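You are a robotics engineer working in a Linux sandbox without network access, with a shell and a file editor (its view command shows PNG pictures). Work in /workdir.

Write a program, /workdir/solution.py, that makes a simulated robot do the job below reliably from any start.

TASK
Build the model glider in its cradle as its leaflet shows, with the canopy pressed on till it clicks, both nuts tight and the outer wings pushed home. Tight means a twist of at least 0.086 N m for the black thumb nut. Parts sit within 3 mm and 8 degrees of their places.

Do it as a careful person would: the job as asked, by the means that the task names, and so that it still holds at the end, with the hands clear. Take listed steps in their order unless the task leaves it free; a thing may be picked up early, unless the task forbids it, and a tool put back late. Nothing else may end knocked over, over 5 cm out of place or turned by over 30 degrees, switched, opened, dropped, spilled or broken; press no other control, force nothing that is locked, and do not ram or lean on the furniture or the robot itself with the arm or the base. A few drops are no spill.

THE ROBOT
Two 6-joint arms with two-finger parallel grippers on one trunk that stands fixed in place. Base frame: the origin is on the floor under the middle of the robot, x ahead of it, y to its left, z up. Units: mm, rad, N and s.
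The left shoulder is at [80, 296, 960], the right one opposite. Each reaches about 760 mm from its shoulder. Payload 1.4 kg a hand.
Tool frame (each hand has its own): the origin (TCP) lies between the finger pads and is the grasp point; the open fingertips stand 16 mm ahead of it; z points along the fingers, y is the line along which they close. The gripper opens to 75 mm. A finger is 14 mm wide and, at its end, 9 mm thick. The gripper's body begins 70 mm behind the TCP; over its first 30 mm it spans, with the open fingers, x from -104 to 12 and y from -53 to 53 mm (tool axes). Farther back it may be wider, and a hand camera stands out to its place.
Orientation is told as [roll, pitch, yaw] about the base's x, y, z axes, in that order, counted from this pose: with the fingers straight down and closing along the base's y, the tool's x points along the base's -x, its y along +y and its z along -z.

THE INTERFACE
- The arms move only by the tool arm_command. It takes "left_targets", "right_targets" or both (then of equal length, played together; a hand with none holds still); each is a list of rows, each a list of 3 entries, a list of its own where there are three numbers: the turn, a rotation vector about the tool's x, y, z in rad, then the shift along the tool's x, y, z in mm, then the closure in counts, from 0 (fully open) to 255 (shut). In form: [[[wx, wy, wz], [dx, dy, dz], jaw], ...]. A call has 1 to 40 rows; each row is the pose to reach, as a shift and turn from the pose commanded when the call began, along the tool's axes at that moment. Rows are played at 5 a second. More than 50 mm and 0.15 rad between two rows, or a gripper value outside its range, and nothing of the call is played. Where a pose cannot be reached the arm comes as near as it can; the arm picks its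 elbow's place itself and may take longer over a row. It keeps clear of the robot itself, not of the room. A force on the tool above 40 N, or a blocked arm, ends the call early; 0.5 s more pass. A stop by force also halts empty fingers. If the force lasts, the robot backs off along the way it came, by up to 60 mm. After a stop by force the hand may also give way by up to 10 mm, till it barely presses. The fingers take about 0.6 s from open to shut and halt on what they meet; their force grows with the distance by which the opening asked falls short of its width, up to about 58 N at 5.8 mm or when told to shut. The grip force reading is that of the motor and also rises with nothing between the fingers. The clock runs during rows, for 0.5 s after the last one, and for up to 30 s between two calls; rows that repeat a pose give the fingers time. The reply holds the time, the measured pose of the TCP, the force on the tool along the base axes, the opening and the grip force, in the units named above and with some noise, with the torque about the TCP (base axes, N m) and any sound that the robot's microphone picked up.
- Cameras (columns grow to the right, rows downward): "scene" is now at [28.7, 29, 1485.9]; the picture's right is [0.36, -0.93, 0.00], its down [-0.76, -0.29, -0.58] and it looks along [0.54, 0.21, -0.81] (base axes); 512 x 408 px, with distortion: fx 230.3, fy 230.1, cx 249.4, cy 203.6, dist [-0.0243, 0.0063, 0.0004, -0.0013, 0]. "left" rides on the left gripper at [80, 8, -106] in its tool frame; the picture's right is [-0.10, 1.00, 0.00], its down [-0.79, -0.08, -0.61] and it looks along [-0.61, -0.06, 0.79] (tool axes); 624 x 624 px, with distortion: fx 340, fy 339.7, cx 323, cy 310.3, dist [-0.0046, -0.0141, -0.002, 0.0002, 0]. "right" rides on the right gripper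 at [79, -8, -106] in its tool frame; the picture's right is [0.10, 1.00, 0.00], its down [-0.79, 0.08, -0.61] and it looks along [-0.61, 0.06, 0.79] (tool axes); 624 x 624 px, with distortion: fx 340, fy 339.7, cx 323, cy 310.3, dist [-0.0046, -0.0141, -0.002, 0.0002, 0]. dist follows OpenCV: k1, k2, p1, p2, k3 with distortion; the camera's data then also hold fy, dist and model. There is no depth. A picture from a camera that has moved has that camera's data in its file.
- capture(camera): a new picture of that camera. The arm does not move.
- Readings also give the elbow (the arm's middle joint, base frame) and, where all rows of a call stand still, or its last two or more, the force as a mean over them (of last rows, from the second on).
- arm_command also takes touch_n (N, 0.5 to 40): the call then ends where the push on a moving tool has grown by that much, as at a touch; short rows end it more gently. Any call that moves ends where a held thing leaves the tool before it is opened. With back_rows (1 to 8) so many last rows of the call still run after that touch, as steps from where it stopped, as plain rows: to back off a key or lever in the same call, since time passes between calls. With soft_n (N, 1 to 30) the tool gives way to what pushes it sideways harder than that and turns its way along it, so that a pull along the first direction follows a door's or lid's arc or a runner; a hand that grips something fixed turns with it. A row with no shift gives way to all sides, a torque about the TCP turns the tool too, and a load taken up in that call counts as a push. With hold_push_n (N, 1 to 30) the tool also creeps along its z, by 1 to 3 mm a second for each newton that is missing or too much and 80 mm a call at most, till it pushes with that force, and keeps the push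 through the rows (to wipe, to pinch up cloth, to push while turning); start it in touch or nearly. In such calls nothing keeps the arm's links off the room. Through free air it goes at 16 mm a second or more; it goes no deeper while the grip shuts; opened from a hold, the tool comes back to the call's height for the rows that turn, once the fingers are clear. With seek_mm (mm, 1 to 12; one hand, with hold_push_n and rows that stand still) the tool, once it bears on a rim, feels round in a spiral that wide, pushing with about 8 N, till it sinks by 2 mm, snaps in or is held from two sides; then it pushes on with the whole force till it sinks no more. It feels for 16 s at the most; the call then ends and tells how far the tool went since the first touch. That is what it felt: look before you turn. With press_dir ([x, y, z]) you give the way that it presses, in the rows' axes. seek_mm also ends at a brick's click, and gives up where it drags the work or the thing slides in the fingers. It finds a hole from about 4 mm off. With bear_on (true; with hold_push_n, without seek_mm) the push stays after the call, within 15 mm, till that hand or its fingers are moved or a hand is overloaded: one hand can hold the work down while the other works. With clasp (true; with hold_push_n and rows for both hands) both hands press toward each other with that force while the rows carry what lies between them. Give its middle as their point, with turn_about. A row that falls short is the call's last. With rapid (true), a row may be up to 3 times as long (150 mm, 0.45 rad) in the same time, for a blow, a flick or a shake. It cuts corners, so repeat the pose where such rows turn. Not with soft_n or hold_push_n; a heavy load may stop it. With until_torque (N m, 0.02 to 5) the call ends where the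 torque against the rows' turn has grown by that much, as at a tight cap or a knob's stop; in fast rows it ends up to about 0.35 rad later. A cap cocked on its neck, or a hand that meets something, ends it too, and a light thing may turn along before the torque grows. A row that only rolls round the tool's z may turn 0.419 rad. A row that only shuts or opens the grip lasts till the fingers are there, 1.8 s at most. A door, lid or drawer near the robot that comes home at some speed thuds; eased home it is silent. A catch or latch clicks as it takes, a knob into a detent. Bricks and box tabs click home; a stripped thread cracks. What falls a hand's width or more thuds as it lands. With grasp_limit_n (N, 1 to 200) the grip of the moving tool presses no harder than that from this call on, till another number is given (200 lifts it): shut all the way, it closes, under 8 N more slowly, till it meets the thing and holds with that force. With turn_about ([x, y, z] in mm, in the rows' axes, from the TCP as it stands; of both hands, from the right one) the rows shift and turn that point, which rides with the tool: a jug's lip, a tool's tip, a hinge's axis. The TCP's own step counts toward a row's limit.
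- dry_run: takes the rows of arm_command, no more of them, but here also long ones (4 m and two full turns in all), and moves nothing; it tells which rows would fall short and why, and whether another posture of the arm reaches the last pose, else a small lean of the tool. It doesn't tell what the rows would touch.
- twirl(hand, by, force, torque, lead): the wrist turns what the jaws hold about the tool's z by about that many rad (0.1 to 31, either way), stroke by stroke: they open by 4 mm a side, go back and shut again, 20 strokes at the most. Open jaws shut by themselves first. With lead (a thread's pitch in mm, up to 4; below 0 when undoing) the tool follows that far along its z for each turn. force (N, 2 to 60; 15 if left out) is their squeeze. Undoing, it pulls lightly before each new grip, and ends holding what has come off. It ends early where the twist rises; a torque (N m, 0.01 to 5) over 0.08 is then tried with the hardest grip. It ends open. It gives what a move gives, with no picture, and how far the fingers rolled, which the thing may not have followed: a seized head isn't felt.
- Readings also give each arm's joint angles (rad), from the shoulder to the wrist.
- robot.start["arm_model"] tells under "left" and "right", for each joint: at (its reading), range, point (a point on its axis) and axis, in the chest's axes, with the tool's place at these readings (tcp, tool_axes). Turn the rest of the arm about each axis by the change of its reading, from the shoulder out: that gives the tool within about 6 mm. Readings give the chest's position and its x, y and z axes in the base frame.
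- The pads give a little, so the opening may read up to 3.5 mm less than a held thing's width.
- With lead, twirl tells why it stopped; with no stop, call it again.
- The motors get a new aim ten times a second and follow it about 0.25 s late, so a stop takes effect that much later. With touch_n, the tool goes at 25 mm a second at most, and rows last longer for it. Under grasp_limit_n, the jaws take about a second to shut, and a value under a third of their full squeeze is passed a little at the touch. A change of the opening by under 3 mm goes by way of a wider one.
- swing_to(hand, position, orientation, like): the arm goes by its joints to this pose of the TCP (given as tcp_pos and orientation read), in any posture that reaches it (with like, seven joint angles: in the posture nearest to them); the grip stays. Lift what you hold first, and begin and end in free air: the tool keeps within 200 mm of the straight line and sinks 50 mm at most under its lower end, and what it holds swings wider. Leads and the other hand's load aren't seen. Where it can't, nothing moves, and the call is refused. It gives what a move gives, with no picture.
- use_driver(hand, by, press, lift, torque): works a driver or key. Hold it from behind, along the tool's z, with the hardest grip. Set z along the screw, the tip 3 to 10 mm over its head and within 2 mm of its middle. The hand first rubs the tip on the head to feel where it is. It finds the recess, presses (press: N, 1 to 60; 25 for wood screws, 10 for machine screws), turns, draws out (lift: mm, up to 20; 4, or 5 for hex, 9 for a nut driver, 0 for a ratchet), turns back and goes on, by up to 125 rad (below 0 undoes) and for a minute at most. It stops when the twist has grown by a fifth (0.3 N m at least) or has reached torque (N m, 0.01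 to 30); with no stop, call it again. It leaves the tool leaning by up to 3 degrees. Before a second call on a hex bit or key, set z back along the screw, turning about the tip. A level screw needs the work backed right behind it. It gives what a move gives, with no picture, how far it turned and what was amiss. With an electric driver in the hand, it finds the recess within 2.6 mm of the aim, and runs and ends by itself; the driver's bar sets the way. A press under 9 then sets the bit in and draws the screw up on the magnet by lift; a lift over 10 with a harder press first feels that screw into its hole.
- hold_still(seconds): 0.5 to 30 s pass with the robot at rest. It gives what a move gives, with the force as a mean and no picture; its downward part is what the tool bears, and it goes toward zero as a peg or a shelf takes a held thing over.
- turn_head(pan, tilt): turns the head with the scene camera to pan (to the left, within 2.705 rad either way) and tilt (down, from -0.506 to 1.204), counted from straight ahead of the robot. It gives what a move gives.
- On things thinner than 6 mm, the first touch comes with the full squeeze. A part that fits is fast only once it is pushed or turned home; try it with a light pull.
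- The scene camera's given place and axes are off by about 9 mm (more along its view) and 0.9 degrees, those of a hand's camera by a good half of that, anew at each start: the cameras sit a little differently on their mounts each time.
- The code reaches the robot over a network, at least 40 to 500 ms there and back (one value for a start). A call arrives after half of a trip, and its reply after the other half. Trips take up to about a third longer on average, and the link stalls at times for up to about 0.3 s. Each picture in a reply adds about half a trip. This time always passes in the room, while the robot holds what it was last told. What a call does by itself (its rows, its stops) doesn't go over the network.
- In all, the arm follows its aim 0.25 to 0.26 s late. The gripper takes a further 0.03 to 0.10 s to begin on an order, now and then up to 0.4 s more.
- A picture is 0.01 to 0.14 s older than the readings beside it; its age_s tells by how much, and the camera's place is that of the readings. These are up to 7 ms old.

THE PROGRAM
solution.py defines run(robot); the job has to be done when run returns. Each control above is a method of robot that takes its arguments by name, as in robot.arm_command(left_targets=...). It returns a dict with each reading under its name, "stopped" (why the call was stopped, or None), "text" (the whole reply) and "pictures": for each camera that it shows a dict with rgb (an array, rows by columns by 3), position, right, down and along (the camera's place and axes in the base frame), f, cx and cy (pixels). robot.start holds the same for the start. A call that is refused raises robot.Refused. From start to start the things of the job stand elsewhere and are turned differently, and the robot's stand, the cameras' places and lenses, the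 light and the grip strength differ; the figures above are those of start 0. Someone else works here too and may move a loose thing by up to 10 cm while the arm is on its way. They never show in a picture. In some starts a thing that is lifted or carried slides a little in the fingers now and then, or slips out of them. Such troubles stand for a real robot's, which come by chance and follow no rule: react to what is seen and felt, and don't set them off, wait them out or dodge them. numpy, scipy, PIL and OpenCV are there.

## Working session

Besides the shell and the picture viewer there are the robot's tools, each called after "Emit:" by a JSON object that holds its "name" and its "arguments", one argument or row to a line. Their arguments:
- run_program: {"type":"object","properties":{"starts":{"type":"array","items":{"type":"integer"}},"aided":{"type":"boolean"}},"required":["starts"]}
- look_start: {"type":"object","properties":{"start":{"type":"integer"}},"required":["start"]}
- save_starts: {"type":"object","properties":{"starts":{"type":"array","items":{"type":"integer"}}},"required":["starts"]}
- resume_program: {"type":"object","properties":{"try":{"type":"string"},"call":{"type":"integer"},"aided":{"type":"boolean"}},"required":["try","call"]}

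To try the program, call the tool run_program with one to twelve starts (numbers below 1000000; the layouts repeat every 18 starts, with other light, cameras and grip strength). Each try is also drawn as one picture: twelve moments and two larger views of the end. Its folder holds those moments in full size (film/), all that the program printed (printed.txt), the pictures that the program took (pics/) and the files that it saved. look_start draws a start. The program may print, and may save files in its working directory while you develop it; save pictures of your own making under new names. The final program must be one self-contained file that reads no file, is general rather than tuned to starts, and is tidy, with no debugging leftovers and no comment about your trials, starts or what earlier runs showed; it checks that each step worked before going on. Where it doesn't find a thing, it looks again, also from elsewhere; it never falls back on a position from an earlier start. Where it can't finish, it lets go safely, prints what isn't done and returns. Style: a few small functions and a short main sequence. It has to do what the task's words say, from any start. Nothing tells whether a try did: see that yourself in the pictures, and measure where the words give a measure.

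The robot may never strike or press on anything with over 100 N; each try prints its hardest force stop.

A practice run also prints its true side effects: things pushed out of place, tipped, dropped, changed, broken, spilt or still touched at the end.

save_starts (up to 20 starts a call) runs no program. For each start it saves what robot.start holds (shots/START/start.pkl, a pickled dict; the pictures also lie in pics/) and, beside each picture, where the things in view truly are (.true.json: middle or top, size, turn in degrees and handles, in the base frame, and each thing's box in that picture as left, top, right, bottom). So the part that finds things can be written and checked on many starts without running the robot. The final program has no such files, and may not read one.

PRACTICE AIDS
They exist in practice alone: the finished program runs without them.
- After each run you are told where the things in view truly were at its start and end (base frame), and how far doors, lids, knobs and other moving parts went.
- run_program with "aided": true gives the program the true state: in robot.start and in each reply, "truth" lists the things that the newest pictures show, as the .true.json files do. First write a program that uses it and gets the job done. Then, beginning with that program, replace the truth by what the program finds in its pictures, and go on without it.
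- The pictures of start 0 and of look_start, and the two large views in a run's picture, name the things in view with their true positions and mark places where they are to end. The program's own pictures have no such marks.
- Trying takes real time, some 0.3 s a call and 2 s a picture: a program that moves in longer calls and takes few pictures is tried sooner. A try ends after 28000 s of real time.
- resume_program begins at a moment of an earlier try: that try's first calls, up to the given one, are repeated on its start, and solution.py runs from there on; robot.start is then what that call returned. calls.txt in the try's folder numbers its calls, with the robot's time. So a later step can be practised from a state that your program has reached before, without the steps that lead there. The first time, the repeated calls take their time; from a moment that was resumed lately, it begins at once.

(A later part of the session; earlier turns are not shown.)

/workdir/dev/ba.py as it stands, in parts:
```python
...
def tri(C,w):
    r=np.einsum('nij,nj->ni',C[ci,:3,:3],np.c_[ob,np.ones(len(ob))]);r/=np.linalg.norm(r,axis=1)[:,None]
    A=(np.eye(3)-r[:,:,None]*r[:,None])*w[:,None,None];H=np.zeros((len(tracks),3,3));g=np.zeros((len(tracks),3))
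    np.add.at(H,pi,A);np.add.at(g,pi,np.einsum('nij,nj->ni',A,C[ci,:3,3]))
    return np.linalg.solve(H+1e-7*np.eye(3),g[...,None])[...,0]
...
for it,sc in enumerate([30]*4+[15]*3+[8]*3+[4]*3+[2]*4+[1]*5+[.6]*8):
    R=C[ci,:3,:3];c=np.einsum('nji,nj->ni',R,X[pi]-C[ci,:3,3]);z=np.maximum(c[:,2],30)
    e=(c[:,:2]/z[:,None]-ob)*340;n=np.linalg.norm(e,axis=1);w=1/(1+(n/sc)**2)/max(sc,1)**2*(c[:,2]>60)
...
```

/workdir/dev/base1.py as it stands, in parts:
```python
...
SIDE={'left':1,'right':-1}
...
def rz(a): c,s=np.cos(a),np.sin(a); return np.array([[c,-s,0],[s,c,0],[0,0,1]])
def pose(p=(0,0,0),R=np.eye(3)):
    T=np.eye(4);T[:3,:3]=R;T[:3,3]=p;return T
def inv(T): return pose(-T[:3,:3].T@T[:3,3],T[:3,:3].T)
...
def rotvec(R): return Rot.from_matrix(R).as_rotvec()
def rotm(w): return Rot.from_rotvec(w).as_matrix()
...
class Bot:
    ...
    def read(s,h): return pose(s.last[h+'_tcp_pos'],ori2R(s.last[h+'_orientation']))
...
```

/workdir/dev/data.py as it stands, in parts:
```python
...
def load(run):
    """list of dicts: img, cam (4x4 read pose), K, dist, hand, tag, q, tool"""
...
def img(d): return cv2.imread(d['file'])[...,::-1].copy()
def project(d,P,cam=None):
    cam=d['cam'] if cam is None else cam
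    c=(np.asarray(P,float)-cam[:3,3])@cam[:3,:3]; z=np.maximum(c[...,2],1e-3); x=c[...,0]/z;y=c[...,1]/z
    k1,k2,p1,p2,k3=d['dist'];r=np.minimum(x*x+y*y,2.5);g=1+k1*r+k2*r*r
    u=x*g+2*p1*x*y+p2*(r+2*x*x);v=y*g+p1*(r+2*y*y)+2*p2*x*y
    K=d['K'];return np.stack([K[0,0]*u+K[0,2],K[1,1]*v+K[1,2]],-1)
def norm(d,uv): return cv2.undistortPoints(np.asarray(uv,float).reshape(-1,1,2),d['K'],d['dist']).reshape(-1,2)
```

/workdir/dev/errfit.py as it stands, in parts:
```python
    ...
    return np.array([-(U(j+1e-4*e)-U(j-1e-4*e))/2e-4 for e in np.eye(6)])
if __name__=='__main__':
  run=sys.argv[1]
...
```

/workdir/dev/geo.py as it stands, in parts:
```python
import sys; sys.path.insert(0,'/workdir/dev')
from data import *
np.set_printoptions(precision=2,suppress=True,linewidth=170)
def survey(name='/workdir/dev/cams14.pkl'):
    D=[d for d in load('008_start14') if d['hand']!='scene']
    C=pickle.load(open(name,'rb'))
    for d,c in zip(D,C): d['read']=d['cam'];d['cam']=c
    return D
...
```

View /tmp/m1.png

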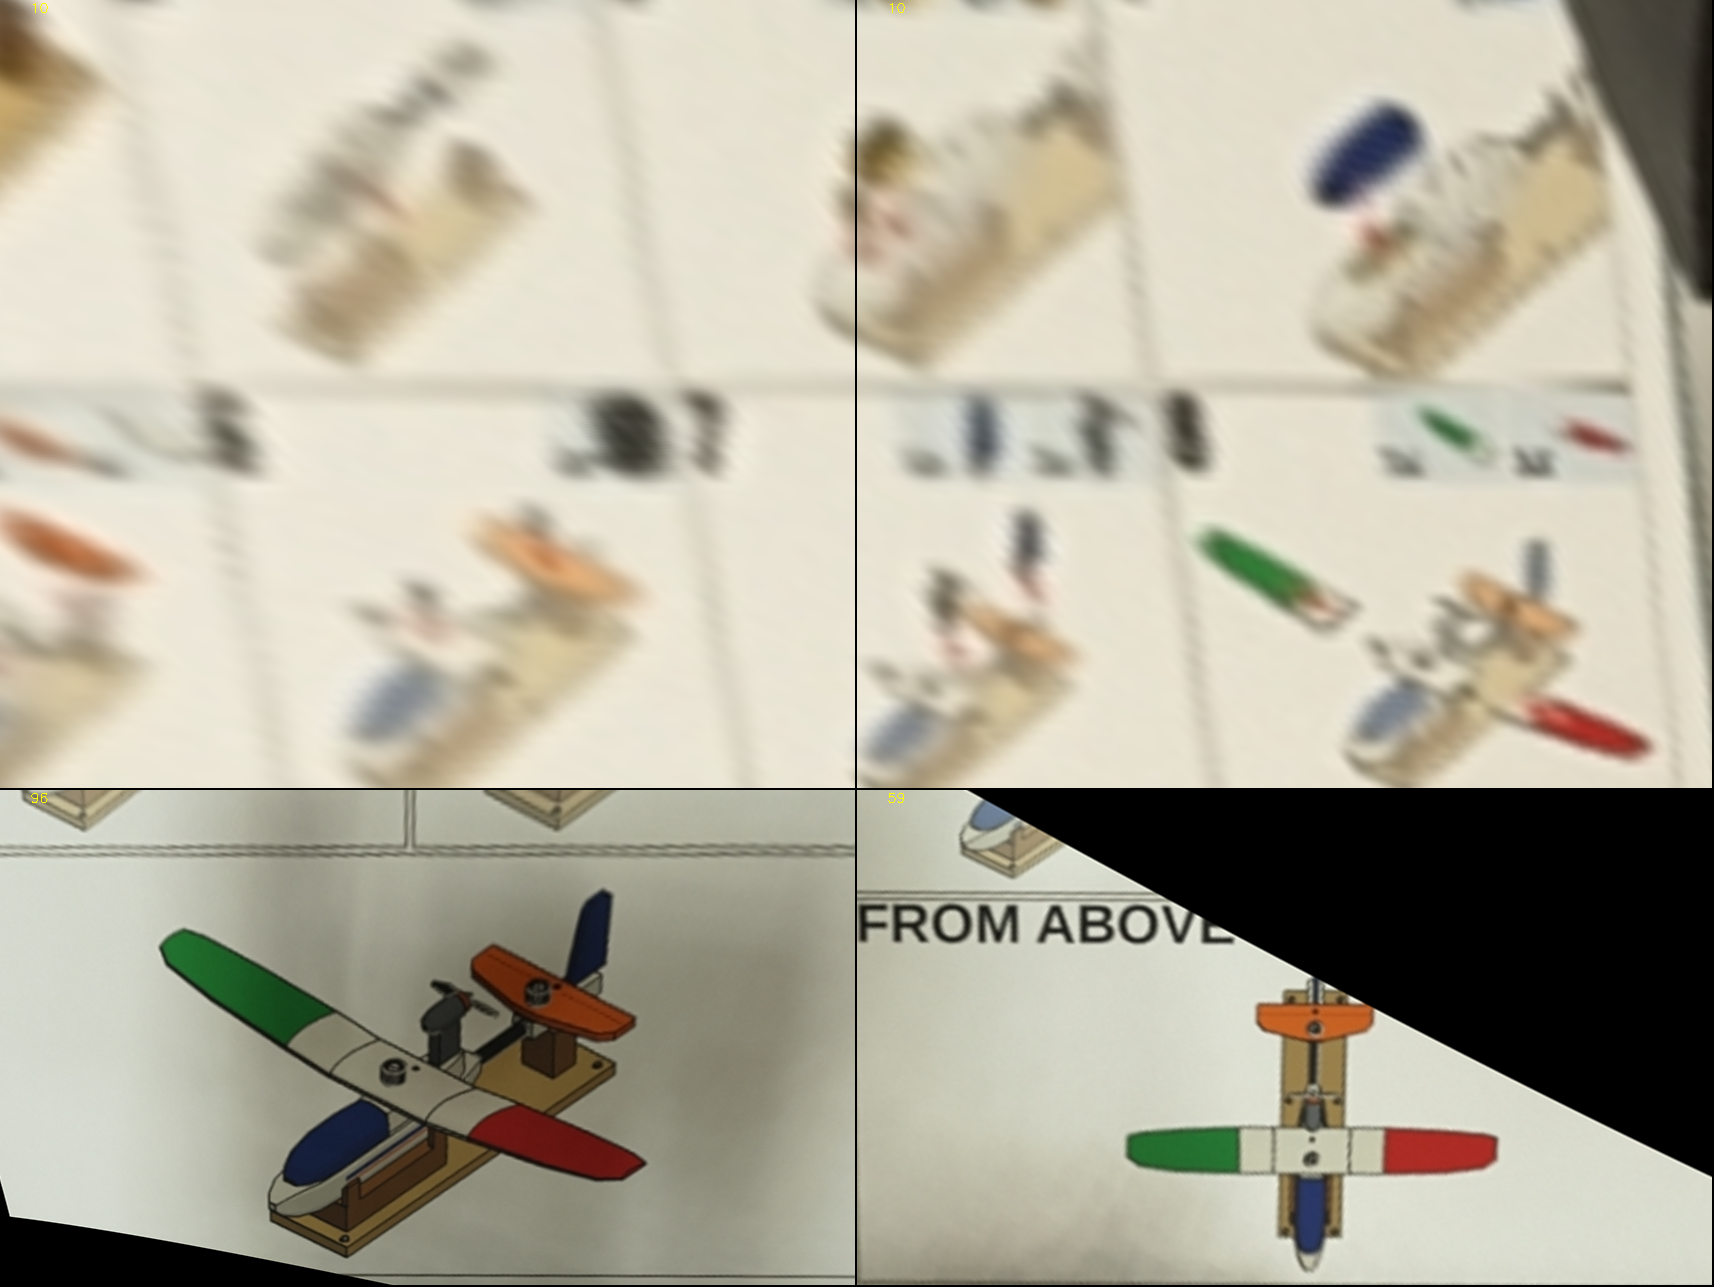

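```bash
cd /workdir
mkdir -p src; cat > dev/shapes.py <<'EOF'
import numpy as np
from scipy.spatial import ConvexHull

def mirrored(points):
    points = np.array(points, float)
    return np.vstack([points, points[::-1] * [1, -1, 1]])

def box(x0, x1, y0, y1, z0, z1):
    return np.array([(x, y, z) for x in (x0, x1) for y in (y0, y1) for z in (z0, z1)], float)

def slab(outline, z0, z1):
    """A prism on half an outline, mirrored in y."""
    return mirrored([(x, y, z) for z in (z0, z1) for x, y in outline])

def ring(x, y, z, r, n=24):
    a = np.arange(n) * 2 * np.pi / n
    return np.c_[x + r * np.cos(a), y + r * np.sin(a), np.full(n, z)]

def upright(x, *profile, y=0, n=24):
    return np.vstack([ring(x, y, z, r, n) for z, r in profile])

def lying(z, *profile, n=20):
    return np.vstack([ring(z, 0, x, r, n)[:, ::-1] for x, r in profile])

def oblong(x0, x1, half, z):
    return mirrored([(x0, half, z), (x1, half, z)])

class Shape:
    """Convex solids (colour, points) and flat marks (colour, outline, normal), with points spread along their edges."""
    def __init__(self, solids, marks=(), step=1.5):
        self.solids, self.marks = solids, marks
        self.corners = np.vstack([s[1] for s in solids] + [m[1] for m in marks])
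        planes, self.first, edges, base = [], [], [], 0
        for colour, points in solids:
            hull = ConvexHull(points)
            self.first.append(sum(map(len, planes)))
            planes.append(np.unique(hull.equations.round(4), axis=0))
            for i, (face, near) in enumerate(zip(hull.simplices, hull.neighbors)):
                for k, j in enumerate(near):
                    n1, n2 = hull.equations[[i, j], :3]
                    if i < j and n1 @ n2 < 0.9999 and colour:
                        edges.append((*(base + np.delete(face, k)), n1, n2, n1 @ n2 < 0.6, colour))
            base += len(points)
        for colour, points, normal in marks:
            for k in range(len(points)):
                edges.append((base + k, base + (k + 1) % len(points), normal, normal, True, colour))
            base += len(points)
        self.planes = np.vstack(planes)
        a, b, n1, n2, sharp, colour = map(np.array, zip(*edges))
        length = np.linalg.norm(self.corners[b] - self.corners[a], axis=1)
        count = np.maximum(1, np.round(length / step)).astype(int)
        e = np.repeat(np.arange(len(a)), count)
        t = np.concatenate([(np.arange(n) + .5) / n for n in count])[:, None]
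        self.ia, self.ib, self.t = a[e], b[e], t
        self.points = self.corners[a[e]] * (1 - t) + self.corners[b[e]] * t
        self.along = (self.corners[b] - self.corners[a])[e] / length[e, None]
        self.n1, self.n2, self.sharp, self.colour, self.length = n1[e], n2[e], sharp[e], colour[e], (length / count)[e]
        self.middle = (self.corners.min(0) + self.corners.max(0)) / 2
        self.radius = np.linalg.norm(self.corners - self.middle, axis=1).max()

    def hides(self, points, eye, grow):
        ray = eye - points
        t = np.clip(((self.middle - points) * ray).sum(1) / (ray * ray).sum(1), 0, 1)
        near = np.linalg.norm(points + t[:, None] * ray - self.middle, axis=1) < self.radius + 2
        room = -(points[near] @ self.planes[:, :3].T + self.planes[:, 3] - grow)
        rate = ray[near] @ self.planes[:, :3].T + 1e-9
        enter = np.maximum.reduceat(np.where(rate < 0, room / rate, 0), self.first, axis=1)
        leave = np.minimum.reduceat(np.where(rate > 0, room / rate, 1), self.first, axis=1)
        near[near] = (np.maximum(enter, 0) < leave).any(1)
        return near

    def outline(self, eye):
        f1, f2 = (((eye - self.points) * n).sum(1) for n in (self.n1, self.n2))
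        keep = np.flatnonzero(np.where(self.sharp, np.maximum(f1, f2) > 0, f1 * f2 < 0))
        return keep[~self.hides(self.points[keep], eye, -0.15)]
EOF
cat > dev/models_src.py <<'EOF'
UP = (0, 0, 1)
def cradle():
    hw, h, cy, ch, z1, z0 = ~24, ~30, ~18.5, ~44, ~10, ~55
    cl, ph, pw, pc, pch = ~41, ~46, ~14, ~9.5, ~56
    c0, c1, dz, dy, pdz, pdy = ~187.5, ~199.5, ~3, ~3, ~3, ~2.5
    pwid = ~36
    def cheek(x0, x1, y0, y1, za, zb, dy, dz, s):
        return 'wood', np.array([(x, s * y, z) for x in (x0, x1) for y, z in ((y0, za), (y1, za), (y1, zb), (y0 + dy, zb), (y0, zb - dz))])
    solids = [('ply', box(~-70.5, ~224.5, -pwid, pwid, 0, z1)), ('wood', box(-z0, z0, -hw, hw, z1, h)), ('wood', box(~181.5, ~205.5, -pw, pw, z1, ph))]
    for s in (1, -1):
        solids += [cheek(-z0, -cl, cy, hw, h, ch, dy, dz, s), cheek(cl, z0, cy, hw, h, ch, dy, dz, s), cheek(c0, c1, pc, pw, ph, pch, pdy, pdz, s)]
    sl = ~31.5
    return solids, [('hole', oblong(-sl, sl, ~3.8, h), UP)]
def fuselage():
    deck, hw, seat, sw, tail, tw = ~30, ~18, ~46, ~15, ~32, ~9
    sec = [(-115.5, ~2.5, ~21, 15), (~-108, ~9, ~26, 8), (~-97, ~14, ~28.5, 3), (~-82, ~17, deck, 0), (~-60, hw, deck, 0), (~52, hw, deck, 0), (~80, ~14, deck, 8), (~105, ~6.5, deck, 18)]
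    hull = mirrored([p for x, w, t, b in sec for p in ((x, w, t), (x, w, t - 1))])
    belly = mirrored([p for x, w, t, b in sec for p in ((x, w - .3, t - 1), (x, w - .3, b + .4 * (t - b)), (x, .7 * w, b + .1 * (t - b)), (x, .4 * w, b))])
    x0, s1, s2 = ~-3, ~18, ~174
    solids = [('white', hull), ('', belly), ('white', slab([(x0, sw), (~52, sw), (~72, ~11), (~91, ~6)], deck, seat)),
              ('black', lying(~24, (105, 5), (159, 5))), ('white', box(~159, ~233.5, -tw, tw, ~16, tail)), ('black', box(~-31, ~31, -3, 3, ~-10, 0)),
              ('steel', upright(s1, (seat, 2.4), (~63, 2.4), n=12)), ('steel', upright(s2, (tail, 2.4), (~46, 2.4), n=12)),
              ('steel', upright(~42, (seat, 2), (~52, 2), n=12)), ('steel', upright(~194, (tail, 2), (~38, 2), n=12))]
    marks = [('hole', ring(~-69, 0, deck, ~7.5), UP), ('hole', oblong(~-55.5, ~-14.5, ~9.5, deck), UP),
             ('hole', oblong(~66.5, ~84.5, ~3, seat), UP), ('hole', oblong(~208, ~228, ~3, tail), UP)]
    a, b, z0, z1 = ~-57, ~50, ~16.5, ~21
    marks += [('blue', np.array([(a, s * hw, z0), (b, s * hw, z0), (b, s * hw, z1), (a, s * hw, z1)]), (0, s, 0)) for s in (1, -1)]
    return solids, marks
def foil():
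    return [(-28, 0), (-28, ~2.5), (~-24, ~6.3), (~-17, ~9), (-8, 10), (~5, ~8.7), (28, ~2.5), (28, 0)]
def centre():
    f, y, ty, x0, x1, z0, z1, rise = foil(), ~44, ~64, ~-13, ~-3, ~3.5, ~6.5, ~0
    a, b, tip = ~-10.5, ~-5.5, ~70.5
    tongue = np.array([(x, w, z + rise * (w - y) / 26) for x, w in ((x0, y), (x1, y), (x1, ty), (b, tip), (a, tip), (x0, ty)) for z in (z0, z1)])
    return ([('white', mirrored([(x, y, z) for x, z in f])), ('black', tongue), ('black', tongue * [1, -1, 1])],
            [('hole', ring(~-10, 0, ~10, ~3, 12), UP), ('hole', ring(~14, 0, ~6.3, ~2.5, 12), UP)])
def tailplane():
    top, y = ~6, ~66
    return [('orange', slab([(~-21, ~12), (~-10, ~58), (~-1, y), (21, y)], 0, top))], [('hole', ring(~-7, 0, top, ~3, 12), UP), ('hole', ring(~13, 0, top, ~2.5, 12), UP)]
def wing(colour, side):
    f = foil()
    def section(y, le, te, thick, z=0): return [(le + (x + 28) / 56 * (te - le), side * y, z + h * thick) for x, h in f]
    w = ~40
    mid = section(w, -28, 28, 1)
    x0, x1, z0, z1 = ~-14, ~-3, ~3, ~7
    return ([('white', np.array(section(0, -28, 28, 1) + mid)),
             (colour, np.array(mid + section(~110, ~-26, ~24.5, ~.9) + section(~155, ~-20, ~20, ~.75) + section(170, ~-9, ~16, ~.5)))],
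            [('hole', np.array([(x0, 0, z0), (x1, 0, z0), (x1, 0, z1), (x0, 0, z1)]), (0, -side, 0))])
def pod():
    z, r, m, x1, x2, t, px, tl = ~49, ~9, ~7.5, ~11.5, ~19, ~4, ~22.5, ~8.5
    blade = np.array([(px + s * dx, y, z + s * dz) for y, dx, dz in ((3, .5, ~2), (~13, ~1.5, ~4), (~30, .8, ~2)) for s in (1, -1)] + [(px + 1, 13, z), (px - 1, 13, z)])
    return [('grey', lying(z, (~-22.5, ~2), (~-17, ~6.5), (~-9, r), (x1, r))), ('copper', lying(z, (x1, m), (x2, m))), ('black', lying(z, (x2, ~3.5), (~25, ~3.5), (~29, .5), n=10)),
            ('black', blade), ('black', (blade - [0, 0, z]) * [1, -1, -1] + [0, 0, z]), ('grey', box(~-10.5, ~11.5, -t, t, ~12, z - 7)), ('grey', slab([(-tl, 2.5), (tl, 2.5)], 0, 12))], []
def fin():
    top = ~56
    return [('blue', mirrored([(x, 3, z) for x, z in ((~-12, 0), (~5, ~53), (~9.5, top), (~25.5, top), (~29, ~53), (~25, 0))])), ('blue', box(-9.5, 9.5, -2.5, 2.5, -11, 0))], []
def canopy():
    a = np.linspace(0, np.pi / 2, 7)
    e = ~.8
    sec = [(-46, ~5, ~4), (~-36, ~10.5, ~12), (~-22, ~15, ~18), (~0, ~17, ~22), (~25, ~17, ~21), (46, ~16, ~17)]
    return [('blue', mirrored([(x, w * np.cos(t) ** e, h * np.sin(t) ** e) for x, w, h in sec for t in a]))], []
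def battery():
    x, y, l = ~20, ~9, ~17
    return [('yellow', box(-x, x, -y, y, 0, 24))], [('black', oblong(-l, l, ~7, 24), UP)]
def weight():
    r = ~7
    return [('brass', upright(0, (0, 5.5), (1.5, r), (~22.5, r), (24, ~5.5)))], []
def nut():
    r = ~8.8
    return [('black', upright(0, (0, r), (~11, r)))], []
EOF
cat > dev/refine.py <<'EOF'
import sys,re; sys.path.insert(0,'/workdir/dev')
from geo import *
import shapes
from shapes import Shape
import scipy.sparse as sp
from scipy.ndimage import map_coordinates
class Src:
    def __init__(s,f):
        s.f=f;s.text=open(f).read();s.pat=r'~(-?[\d.]+)'
        s.x=np.array([float(v) for v in re.findall(s.pat,s.text)]);k=iter(range(999))
        s.code=compile(re.sub(s.pat,lambda m:f'X[{next(k)}]',s.text),'m','exec')
    def env(s,x):
        e=dict(vars(shapes),X=x);exec(s.code,e);return e
    def write(s,x,f):
        k=iter(x);open(f,'w').write(re.sub(s.pat,lambda m:'~%.2f'%next(k),s.text))
def corners(sm): return np.vstack([s[1] for s in sm[0]]+[m[1] for m in sm[1]])
def search(im,uv,nn,L,gamma=1):
    t=np.arange(-L-1,L+1.01,.5);tt=np.stack([-nn[:,1],nn[:,0]],1);pr=0
    for o in (-1,0,1):
        Q=(uv+o*tt)[:,None]+t[None,:,None]*nn[:,None]
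        pr=pr+cv2.remap(im,Q[...,0].astype('f4'),Q[...,1].astype('f4'),cv2.INTER_CUBIC,borderMode=cv2.BORDER_REPLICATE)/3
    g=np.linalg.norm(pr[:,2:]-pr[:,:-2],axis=2);t=t[1:-1]
    c=g[:,1:-1];pk=(c>=g[:,:-2])&(c>g[:,2:]);off=.25*(g[:,:-2]-g[:,2:])/np.minimum(g[:,:-2]+g[:,2:]-2*c,-1e-6)
    pos=t[1:-1]+off*pk;sc=pk*np.sqrt(c)*np.exp(-.5*(pos/(L*.6))**2);k=sc.argmax(1);i=np.arange(len(k))
    return pos[i,k],c[i,k]*pk[i,k]
def overlay(d,items,scale=3,crop=None):
    im=cv2.resize(img(d),None,fx=scale,fy=scale,interpolation=cv2.INTER_CUBIC);U=[]
    for S,T in items:
        eye=(inv(T)@d['cam'][:,3])[:3];k=S.outline(eye);uv=project(d,S.points[k]@T[:3,:3].T+T[:3,3]);U.append(uv)
        for u in (uv+.5)*scale-.5:
            if 0<u[0]<im.shape[1]-1 and 0<u[1]<im.shape[0]-1: im[int(round(u[1])),int(round(u[0]))]=(255,0,255);im[int(round(u[1]))-1,int(round(u[0]))]=(255,255,255)
    U=np.vstack(U);lo=np.clip(U.min(0)-8,0,600);hi=np.clip(U.max(0)+8,20,624)
    if crop is not None: lo,hi=np.array(crop[:2]),np.array(crop[2:])
    return im[int(lo[1]*scale):int(hi[1]*scale),int(lo[0]*scale):int(hi[0]*scale)][::-1,::-1].copy()
CALL=dict(cradle='cradle()',fuselage='fuselage()',centre='centre()',tailplane='tailplane()',red="wing('red',-1)",green="wing('green',1)",pod='pod()',fin='fin()',canopy='canopy()',battery='battery()',weight='weight()',nut='nut()',nut2='nut()')
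def at(x,y,z,a,off=(0,0,0)): return pose([x,y,z],rz(np.radians(a)))@pose(off)
TRUE=dict(cradle=at(354,-65,740,0),fuselage=at(434,-367,757,5,(-59,0,0)),centre=at(380,-193,758,-15),tailplane=at(464,-216,758,-15),red=at(257,-231,758,4,(0,85,0)),green=at(263,89,758,9,(0,-85,0)),
  pod=at(410,271,740,266,(-3.3,0,0)),fin=at(496,38,760,6,(-8.5,0,0)),canopy=at(359,57,740,74),battery=at(278,230,740,95),weight=at(412,-18,740,0),nut=at(357,161,740,0),nut2=at(546,84,740,0))
if __name__=='__main__':
    D=survey();src=Src(sys.argv[1]);x=src.x.copy();x0=x.copy()
    try: T=pickle.load(open('/workdir/dev/poses14.pkl','rb'))
    except: T={k:v.copy() for k,v in TRUE.items()}
    B=pickle.load(open('/workdir/dev/ba_008_start14.pkl','rb'));ci,pi,ob,n=B['obs'];ok=n<1.2;ok&=np.bincount(pi[ok],minlength=pi.max()+1)[pi]>=3;ci,pi,ob=ci[ok],np.unique(pi[ok],return_inverse=True)[1],ob[ok]
    IM=[img(d).astype('f4') for d in D];names=list(CALL);N=len(D);nx=len(x);tot=6*N+6*len(names)+nx
    masks={}
    for h in SIDE:
        m=(np.percentile(np.array([i.max(2) for i,d in zip(IM,D) if d['hand']==h]),70,axis=0)<95).astype('u1');m[:250]=0
        masks[h]=cv2.dilate(cv2.morphologyEx(m,cv2.MORPH_CLOSE,np.ones((21,21))),np.ones((13,13)))
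    def sk(v):
        K=np.zeros((len(v),3,3));K[:,0,1]=-v[:,2];K[:,0,2]=v[:,1];K[:,1,2]=-v[:,0];return K-K.transpose(0,2,1)
    for it,(L,ps) in enumerate(eval(sys.argv[2])):
        env=src.env(x);SM={k:eval(v,env) for k,v in CALL.items()};S={k:Shape(*v) for k,v in SM.items()}
        dV={k:np.zeros(S[k].corners.shape+(nx,)) for k in names}
        for i in range(nx):
            e=src.env(x+1e-3*np.eye(nx)[i])
            for k in names: dV[k][...,i]=(corners(eval(CALL[k],e))-S[k].corners)/1e-3
        H=np.zeros((tot,tot));g=np.zeros(tot);stat={k:[] for k in names}
        for c,d in enumerate(D):
            C=d['cam']
            for b,k in enumerate(names):
                s=S[k];A=T[k];mid=A[:3,:3]@s.middle+A[:3,3]
                if np.linalg.norm(mid-C[:3,3])>330+s.radius or (mid-C[:3,3])@C[:3,2]<0: continue
                idx=s.outline((inv(A)@C[:,3])[:3]);P=s.points[idx]@A[:3,:3].T+A[:3,3];uv=project(d,P);z=(P-C[:3,3])@C[:3,2]
                ok=(uv.min(1)>8)&(uv.max(1)<615)&(z>50)&(z<380)&(P[:,2]>(T[k][2,3]+.1 if k=='fin' else 0));idx,P,uv=idx[ok],P[ok],uv[ok]
                ok=masks[d['hand']][uv[:,1].astype(int),uv[:,0].astype(int)]==0
                for o in names:
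                    if o!=k and len(P): I=inv(T[o]);ok&=~S[o].hides(P@I[:3,:3].T+I[:3,3],(I@C[:,3])[:3],1.)
                idx,P,uv=idx[ok],P[ok],uv[ok]
                if len(idx)<8: continue
                J=np.stack([(project(d,P+.01*e)-uv)/.01 for e in np.eye(3)],2);tg=np.einsum('nij,nj->ni',J,s.along[idx]@A[:3,:3].T);tl=np.linalg.norm(tg,axis=1);nn=np.c_[-tg[:,1],tg[:,0]]/tl[:,None]
                r,st=search(IM[c],uv,nn,L);G=np.einsum('ni,nij->nj',nn,J)
                w=(st>8)*np.minimum(st/40,1)*np.minimum(tl*s.length[idx]/3,1)/(1+(r/(L/5))**2)**2/max(1,L/3)**2
                dP=dV[k][s.ia[idx]]*(1-s.t[idx])[...,None]+dV[k][s.ib[idx]]*s.t[idx][...,None]
                Jr=np.c_[-G,-np.cross(P-C[:3,3],G),G,np.cross(P-A[:3,3],G),np.einsum('ni,nij->nj',G@A[:3,:3],dP)]
                col=np.r_[6*c+np.arange(6),6*N+6*b+np.arange(6),6*N+6*len(names)+np.arange(nx)]
                H[np.ix_(col,col)]+=Jr.T@(Jr*w[:,None]);g[col]+=Jr.T@(w*r);stat[k]+=list(np.abs(r[st>8]))
        # feature tracks (structure eliminated)
        C=np.array([d['cam'] for d in D]);ray=np.einsum('nij,nj->ni',C[ci,:3,:3],np.c_[ob,np.ones(len(ob))]);ray/=np.linalg.norm(ray,axis=1)[:,None];wt=np.ones(len(ob))
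        for _ in range(2):
            A=(np.eye(3)-ray[:,:,None]*ray[:,None])*wt[:,None,None];V=np.zeros((pi.max()+1,3,3));b=np.zeros((pi.max()+1,3));np.add.at(V,pi,A);np.add.at(b,pi,np.einsum('nij,nj->ni',A,C[ci,:3,3]))
            X=np.linalg.solve(V+1e-12*np.eye(3),b[...,None])[...,0];wt=1e4/((X[pi]-C[ci,:3,3])**2).sum(1)
        R=C[ci,:3,:3];v=X[pi]-C[ci,:3,3];c=np.einsum('nji,nj->ni',R,v);z=np.maximum(c[:,2],30);e=(ob-c[:,:2]/z[:,None])*340;w=(c[:,2]>50)/(1+(e**2).sum(1)/.5)*.7
        Jp=np.zeros((len(z),2,3));Jp[:,0,0]=Jp[:,1,1]=340/z;Jp[:,:,2]=-340*c[:,:2]/z[:,None]**2;sw=np.sqrt(w)[:,None,None]
        JX=Jp@R.transpose(0,2,1)*sw;JC=np.concatenate([-JX,JX@sk(v)],2);rows=np.arange(2*len(z)).reshape(-1,2,1)
        A=sp.csr_matrix((JC.ravel(),(np.broadcast_to(rows,JC.shape).ravel(),np.broadcast_to((ci*6)[:,None,None]+np.arange(6),JC.shape).ravel())),shape=(2*len(z),6*N))
        Bm=sp.csr_matrix((JX.ravel(),(np.broadcast_to(rows,JX.shape).ravel(),np.broadcast_to((pi*3)[:,None,None]+np.arange(3),JX.shape).ravel())),shape=(2*len(z),3*len(X)))
        r=(e*sw[:,0]).ravel();V=np.zeros((len(X),3,3));np.add.at(V,pi,JX.transpose(0,2,1)@JX);Vi=sp.bsr_matrix((np.linalg.inv(V+1e-9*np.eye(3)),np.arange(len(X)),np.arange(len(X)+1))).tocsr();W=A.T@Bm
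        H[:6*N,:6*N]+=(A.T@A-W@Vi@W.T).toarray()+np.diag(np.tile([.02]*3+[500]*3,N));g[:6*N]+=A.T@r-W@(Vi@(Bm.T@r))
        for b,k in enumerate(names):
            sxy=.1 if k=='cradle' else .4;pw=1/np.array([sxy,sxy,.03,3e-4,3e-4,1e-4 if k=='cradle' else .006])**2
            if k=='cradle': pw[:2]=1e-3
            col=6*N+6*b+np.arange(6);H[col,col]+=pw;g[col]+=pw*np.r_[TRUE[k][:3,3]-T[k][:3,3],rotvec(TRUE[k][:3,:3]@T[k][:3,:3].T)]
        col=np.arange(tot-nx,tot);pw=np.where(np.abs(x0)<1,1/.1**2,1.)/ps**2;H[col,col]+=pw+2;g[col]+=pw*(x0-x)
        dx=np.linalg.solve(H,g)
        for c,d in enumerate(D): d['cam']=pose(d['cam'][:3,3]+dx[6*c:6*c+3],rotm(dx[6*c+3:6*c+6])@d['cam'][:3,:3])
        for b,k in enumerate(names): v=dx[6*N+6*b:];T[k]=pose(T[k][:3,3]+v[:3],rotm(v[3:6])@T[k][:3,:3])
        x=x+dx[-nx:]
        if it%4==3: print(it,L,'feat %.2f'%np.median(np.abs(e)),' '.join(f'{k}:{np.median(v):.2f}' for k,v in stat.items()))
    for k in names: print(k,T[k][:3,3]-TRUE[k][:3,3],np.degrees(rotvec(T[k][:3,:3]@TRUE[k][:3,:3].T)),end='; ')
    src.write(x,'/workdir/dev/models_fit.py');pickle.dump(T,open('/workdir/dev/poses14.pkl','wb'));pickle.dump([d['cam'] for d in D],open('/workdir/dev/cams14.pkl','wb'))
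EOF
cp dev/cams14.pkl dev/cams14_0.pkl; rm -f dev/poses14.pkl; time python3 dev/refine.py dev/models_src.py "[(14,.01)]*5+[(9,.01)]*4+[(6,.05)]*3+[(4,.5)]*4+[(3,1.5)]*4+[(2,1.5)]*4"; cat dev/models_fit.py | grep '~'
```

```text
3 14 feat 0.17 cradle:0.91 fuselage:2.30 centre:1.46 tailplane:0.70 red:0.81 green:0.56 pod:1.03 fin:0.53 canopy:1.59 battery:1.15 weight:0.70 nut:0.91 nut2:1.51
7 9 feat 0.18 cradle:0.66 fuselage:1.56 centre:0.68 tailplane:0.33 red:0.47 green:0.44 pod:0.88 fin:0.44 canopy:1.27 battery:0.99 weight:0.36 nut:0.71 nut2:0.97
11 6 feat 0.18 cradle:0.39 fuselage:1.18 centre:0.53 tailplane:0.24 red:0.36 green:0.35 pod:0.70 fin:0.33 canopy:1.03 battery:0.83 weight:0.26 nut:0.60 nut2:0.72
15 4 feat 0.17 cradle:0.27 fuselage:0.69 centre:0.34 tailplane:0.15 red:0.18 green:0.18 pod:0.49 fin:0.18 canopy:0.72 battery:0.40 weight:0.20 nut:0.47 nut2:0.55
19 3 feat 0.17 cradle:0.24 fuselage:0.45 centre:0.30 tailplane:0.14 red:0.16 green:0.16 pod:0.42 fin:0.16 canopy:0.55 battery:0.36 weight:0.19 nut:0.46 nut2:0.49
23 2 feat 0.17 cradle:0.22 fuselage:0.37 centre:0.28 tailplane:0.13 red:0.15 green:0.16 pod:0.38 fin:0.16 canopy:0.45 battery:0.33 weight:0.18 nut:0.44 nut2:0.48
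cradle [ 1.94 -4.92  0.02] [-0.02  0.   -0.  ]; fuselage [ 0.79 -0.5  -0.  ] [ 0.01 -0.01 -0.15]; centre [-0.37  0.06 -0.07] [-0.01  0.   -0.28]; tailplane [-0.4   0.11  0.02] [-0.01 -0.01 -0.28]; red [ 0.48 -0.12  0.02] [-0.01  0.   -0.13]; green [-0.39  0.28 -0.01] [-0.02  0.    0.08]; pod [0.13 0.21 0.  ] [0.   0.   0.39]; fin [ 0.03  0.51 -0.  ] [-0.    0.   -0.37]; canopy [ 0.2 -0.5  0. ] [ 0.   -0.   -0.35]; battery [ 0.07 -0.18  0.01] [ 0.   -0.   -0.15]; weight [-0.4   0.07 -0.01] [ 0. -0. -0.]; nut [0.17 0.1  0.01] [ 0. -0. -0.]; nut2 [-0.32 -0.03  0.  ] [-0. -0.  0.];     hw, h, cy, ch, z1, z0 = ~23.51, ~29.76, ~18.57, ~43.65, ~8.35, ~55.16
    cl, ph, pw, pc, pch = ~41.05, ~45.46, ~14.35, ~9.55, ~55.51
    c0, c1, dz, dy, pdz, pdy = ~187.96, ~199.90, ~2.04, ~2.03, ~2.52, ~1.86
    pwid = ~35.94
    solids = [('ply', box(~-71.00, ~223.60, -pwid, pwid, 0, z1)), ('wood', box(-z0, z0, -hw, hw, z1, h)), ('wood', box(~182.14, ~205.67, -pw, pw, z1, ph))]
    sl = ~31.34
    return solids, [('hole', oblong(-sl, sl, ~3.69, h), UP)]
    deck, hw, seat, sw, tail, tw = ~28.91, ~18.72, ~44.59, ~14.47, ~30.56, ~9.13
    sec = [(-115.5, ~2.58, ~21.49, 15), (~-108.21, ~9.42, ~25.73, 8), (~-97.12, ~14.39, ~28.19, 3), (~-81.90, ~17.69, deck, 0), (~-60.06, hw, deck, 0), (~51.01, hw, deck, 0), (~80.24, ~13.89, deck, 8), (~107.09, ~6.24, deck, 18)]
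    x0, s1, s2 = ~-3.98, ~18.92, ~174.94
    solids = [('white', hull), ('', belly), ('white', slab([(x0, sw), (~50.51, sw), (~72.84, ~10.79), (~89.22, ~6.59)], deck, seat)),
              ('black', lying(~22.45, (105, 5), (159, 5))), ('white', box(~158.85, ~232.01, -tw, tw, ~16.83, tail)), ('black', box(~-30.57, ~30.63, -3, 3, ~-9.45, 0)),
              ('steel', upright(s1, (seat, 2.4), (~62.28, 2.4), n=12)), ('steel', upright(s2, (tail, 2.4), (~44.25, 2.4), n=12)),
              ('steel', upright(~42.95, (seat, 2), (~51.52, 2), n=12)), ('steel', upright(~194.98, (tail, 2), (~36.91, 2), n=12))]
    marks = [('hole', ring(~-68.87, 0, deck, ~7.44), UP), ('hole', oblong(~-55.25, ~-14.30, ~10.59, deck), UP),
             ('hole', oblong(~65.37, ~82.97, ~2.50, seat), UP), ('hole', oblong(~207.06, ~226.88, ~2.87, tail), UP)]
    a, b, z0, z1 = ~-56.99, ~50.07, ~17.01, ~20.99
    return [(-28, 0), (-28, ~4.39), (~-25.13, ~7.09), (~-17.30, ~9.59), (-8, 10), (~5.94, ~8.44), (28, ~2.90), (28, 0)]
    f, y, ty, x0, x1, z0, z1, rise = foil(), ~44.42, ~65.46, ~-13.01, ~-3.18, ~4.27, ~6.75, ~0.20
    a, b, tip = ~-10.30, ~-4.92, ~70.35
            [('hole', ring(~-10.11, 0, ~9.82, ~2.84, 12), UP), ('hole', ring(~13.59, 0, ~6.14, ~2.43, 12), UP)])
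    top, y = ~5.64, ~66.12
    return [('orange', slab([(~-21.22, ~12.04), (~-10.20, ~58.09), (~-1.15, y), (21, y)], 0, top))], [('hole', ring(~-7.10, 0, top, ~2.88, 12), UP), ('hole', ring(~12.90, 0, top, ~2.36, 12), UP)]
    w = ~40.19
    x0, x1, z0, z1 = ~-13.65, ~-2.61, ~3.41, ~6.80
             (colour, np.array(mid + section(~110.31, ~-25.90, ~24.82, ~0.88) + section(~155.05, ~-20.06, ~20.91, ~0.66) + section(170, ~-9.15, ~16.70, ~0.41)))],
    z, r, m, x1, x2, t, px, tl = ~48.76, ~9.06, ~7.49, ~11.85, ~18.92, ~4.28, ~22.23, ~8.49
    blade = np.array([(px + s * dx, y, z + s * dz) for y, dx, dz in ((3, .5, ~2.08), (~14.08, ~1.39, ~3.88), (~30.09, .8, ~2.30)) for s in (1, -1)] + [(px + 1, 13, z), (px - 1, 13, z)])
    return [('grey', lying(z, (~-22.28, ~2.04), (~-17.21, ~7.03), (~-9.25, r), (x1, r))), ('copper', lying(z, (x1, m), (x2, m))), ('black', lying(z, (x2, ~3.64), (~24.94, ~3.49), (~29.14, .5), n=10)),
            ('black', blade), ('black', (blade - [0, 0, z]) * [1, -1, -1] + [0, 0, z]), ('grey', box(~-10.93, ~10.58, -t, t, ~12.11, z - 7)), ('grey', slab([(-tl, 2.5), (tl, 2.5)], 0, 12))], []
    top = ~55.67
    return [('blue', mirrored([(x, 3, z) for x, z in ((~-12.17, 0), (~4.86, ~51.89), (~9.84, top), (~25.57, top), (~29.59, ~51.75), (~25.57, 0))])), ('blue', box(-9.5, 9.5, -2.5, 2.5, -11, 0))], []
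    e = ~0.78
    sec = [(-46, ~5.68, ~3.83), (~-36.51, ~10.99, ~11.66), (~-21.94, ~16.36, ~18.09), (~-0.01, ~17.37, ~22.69), (~24.94, ~17.15, ~21.75), (46, ~16.52, ~18.76)]
    x, y, l = ~19.84, ~8.94, ~16.88
    return [('yellow', box(-x, x, -y, y, 0, 24))], [('black', oblong(-l, l, ~6.36, 24), UP)]
    r = ~6.94
    return [('brass', upright(0, (0, 5.5), (1.5, r), (~22.37, r), (24, ~5.26)))], []
    r = ~8.69
    return [('black', upright(0, (0, r), (~10.30, r)))], []
real	4m6.541s
user	7m17.006s
sys	0m6.375s
```

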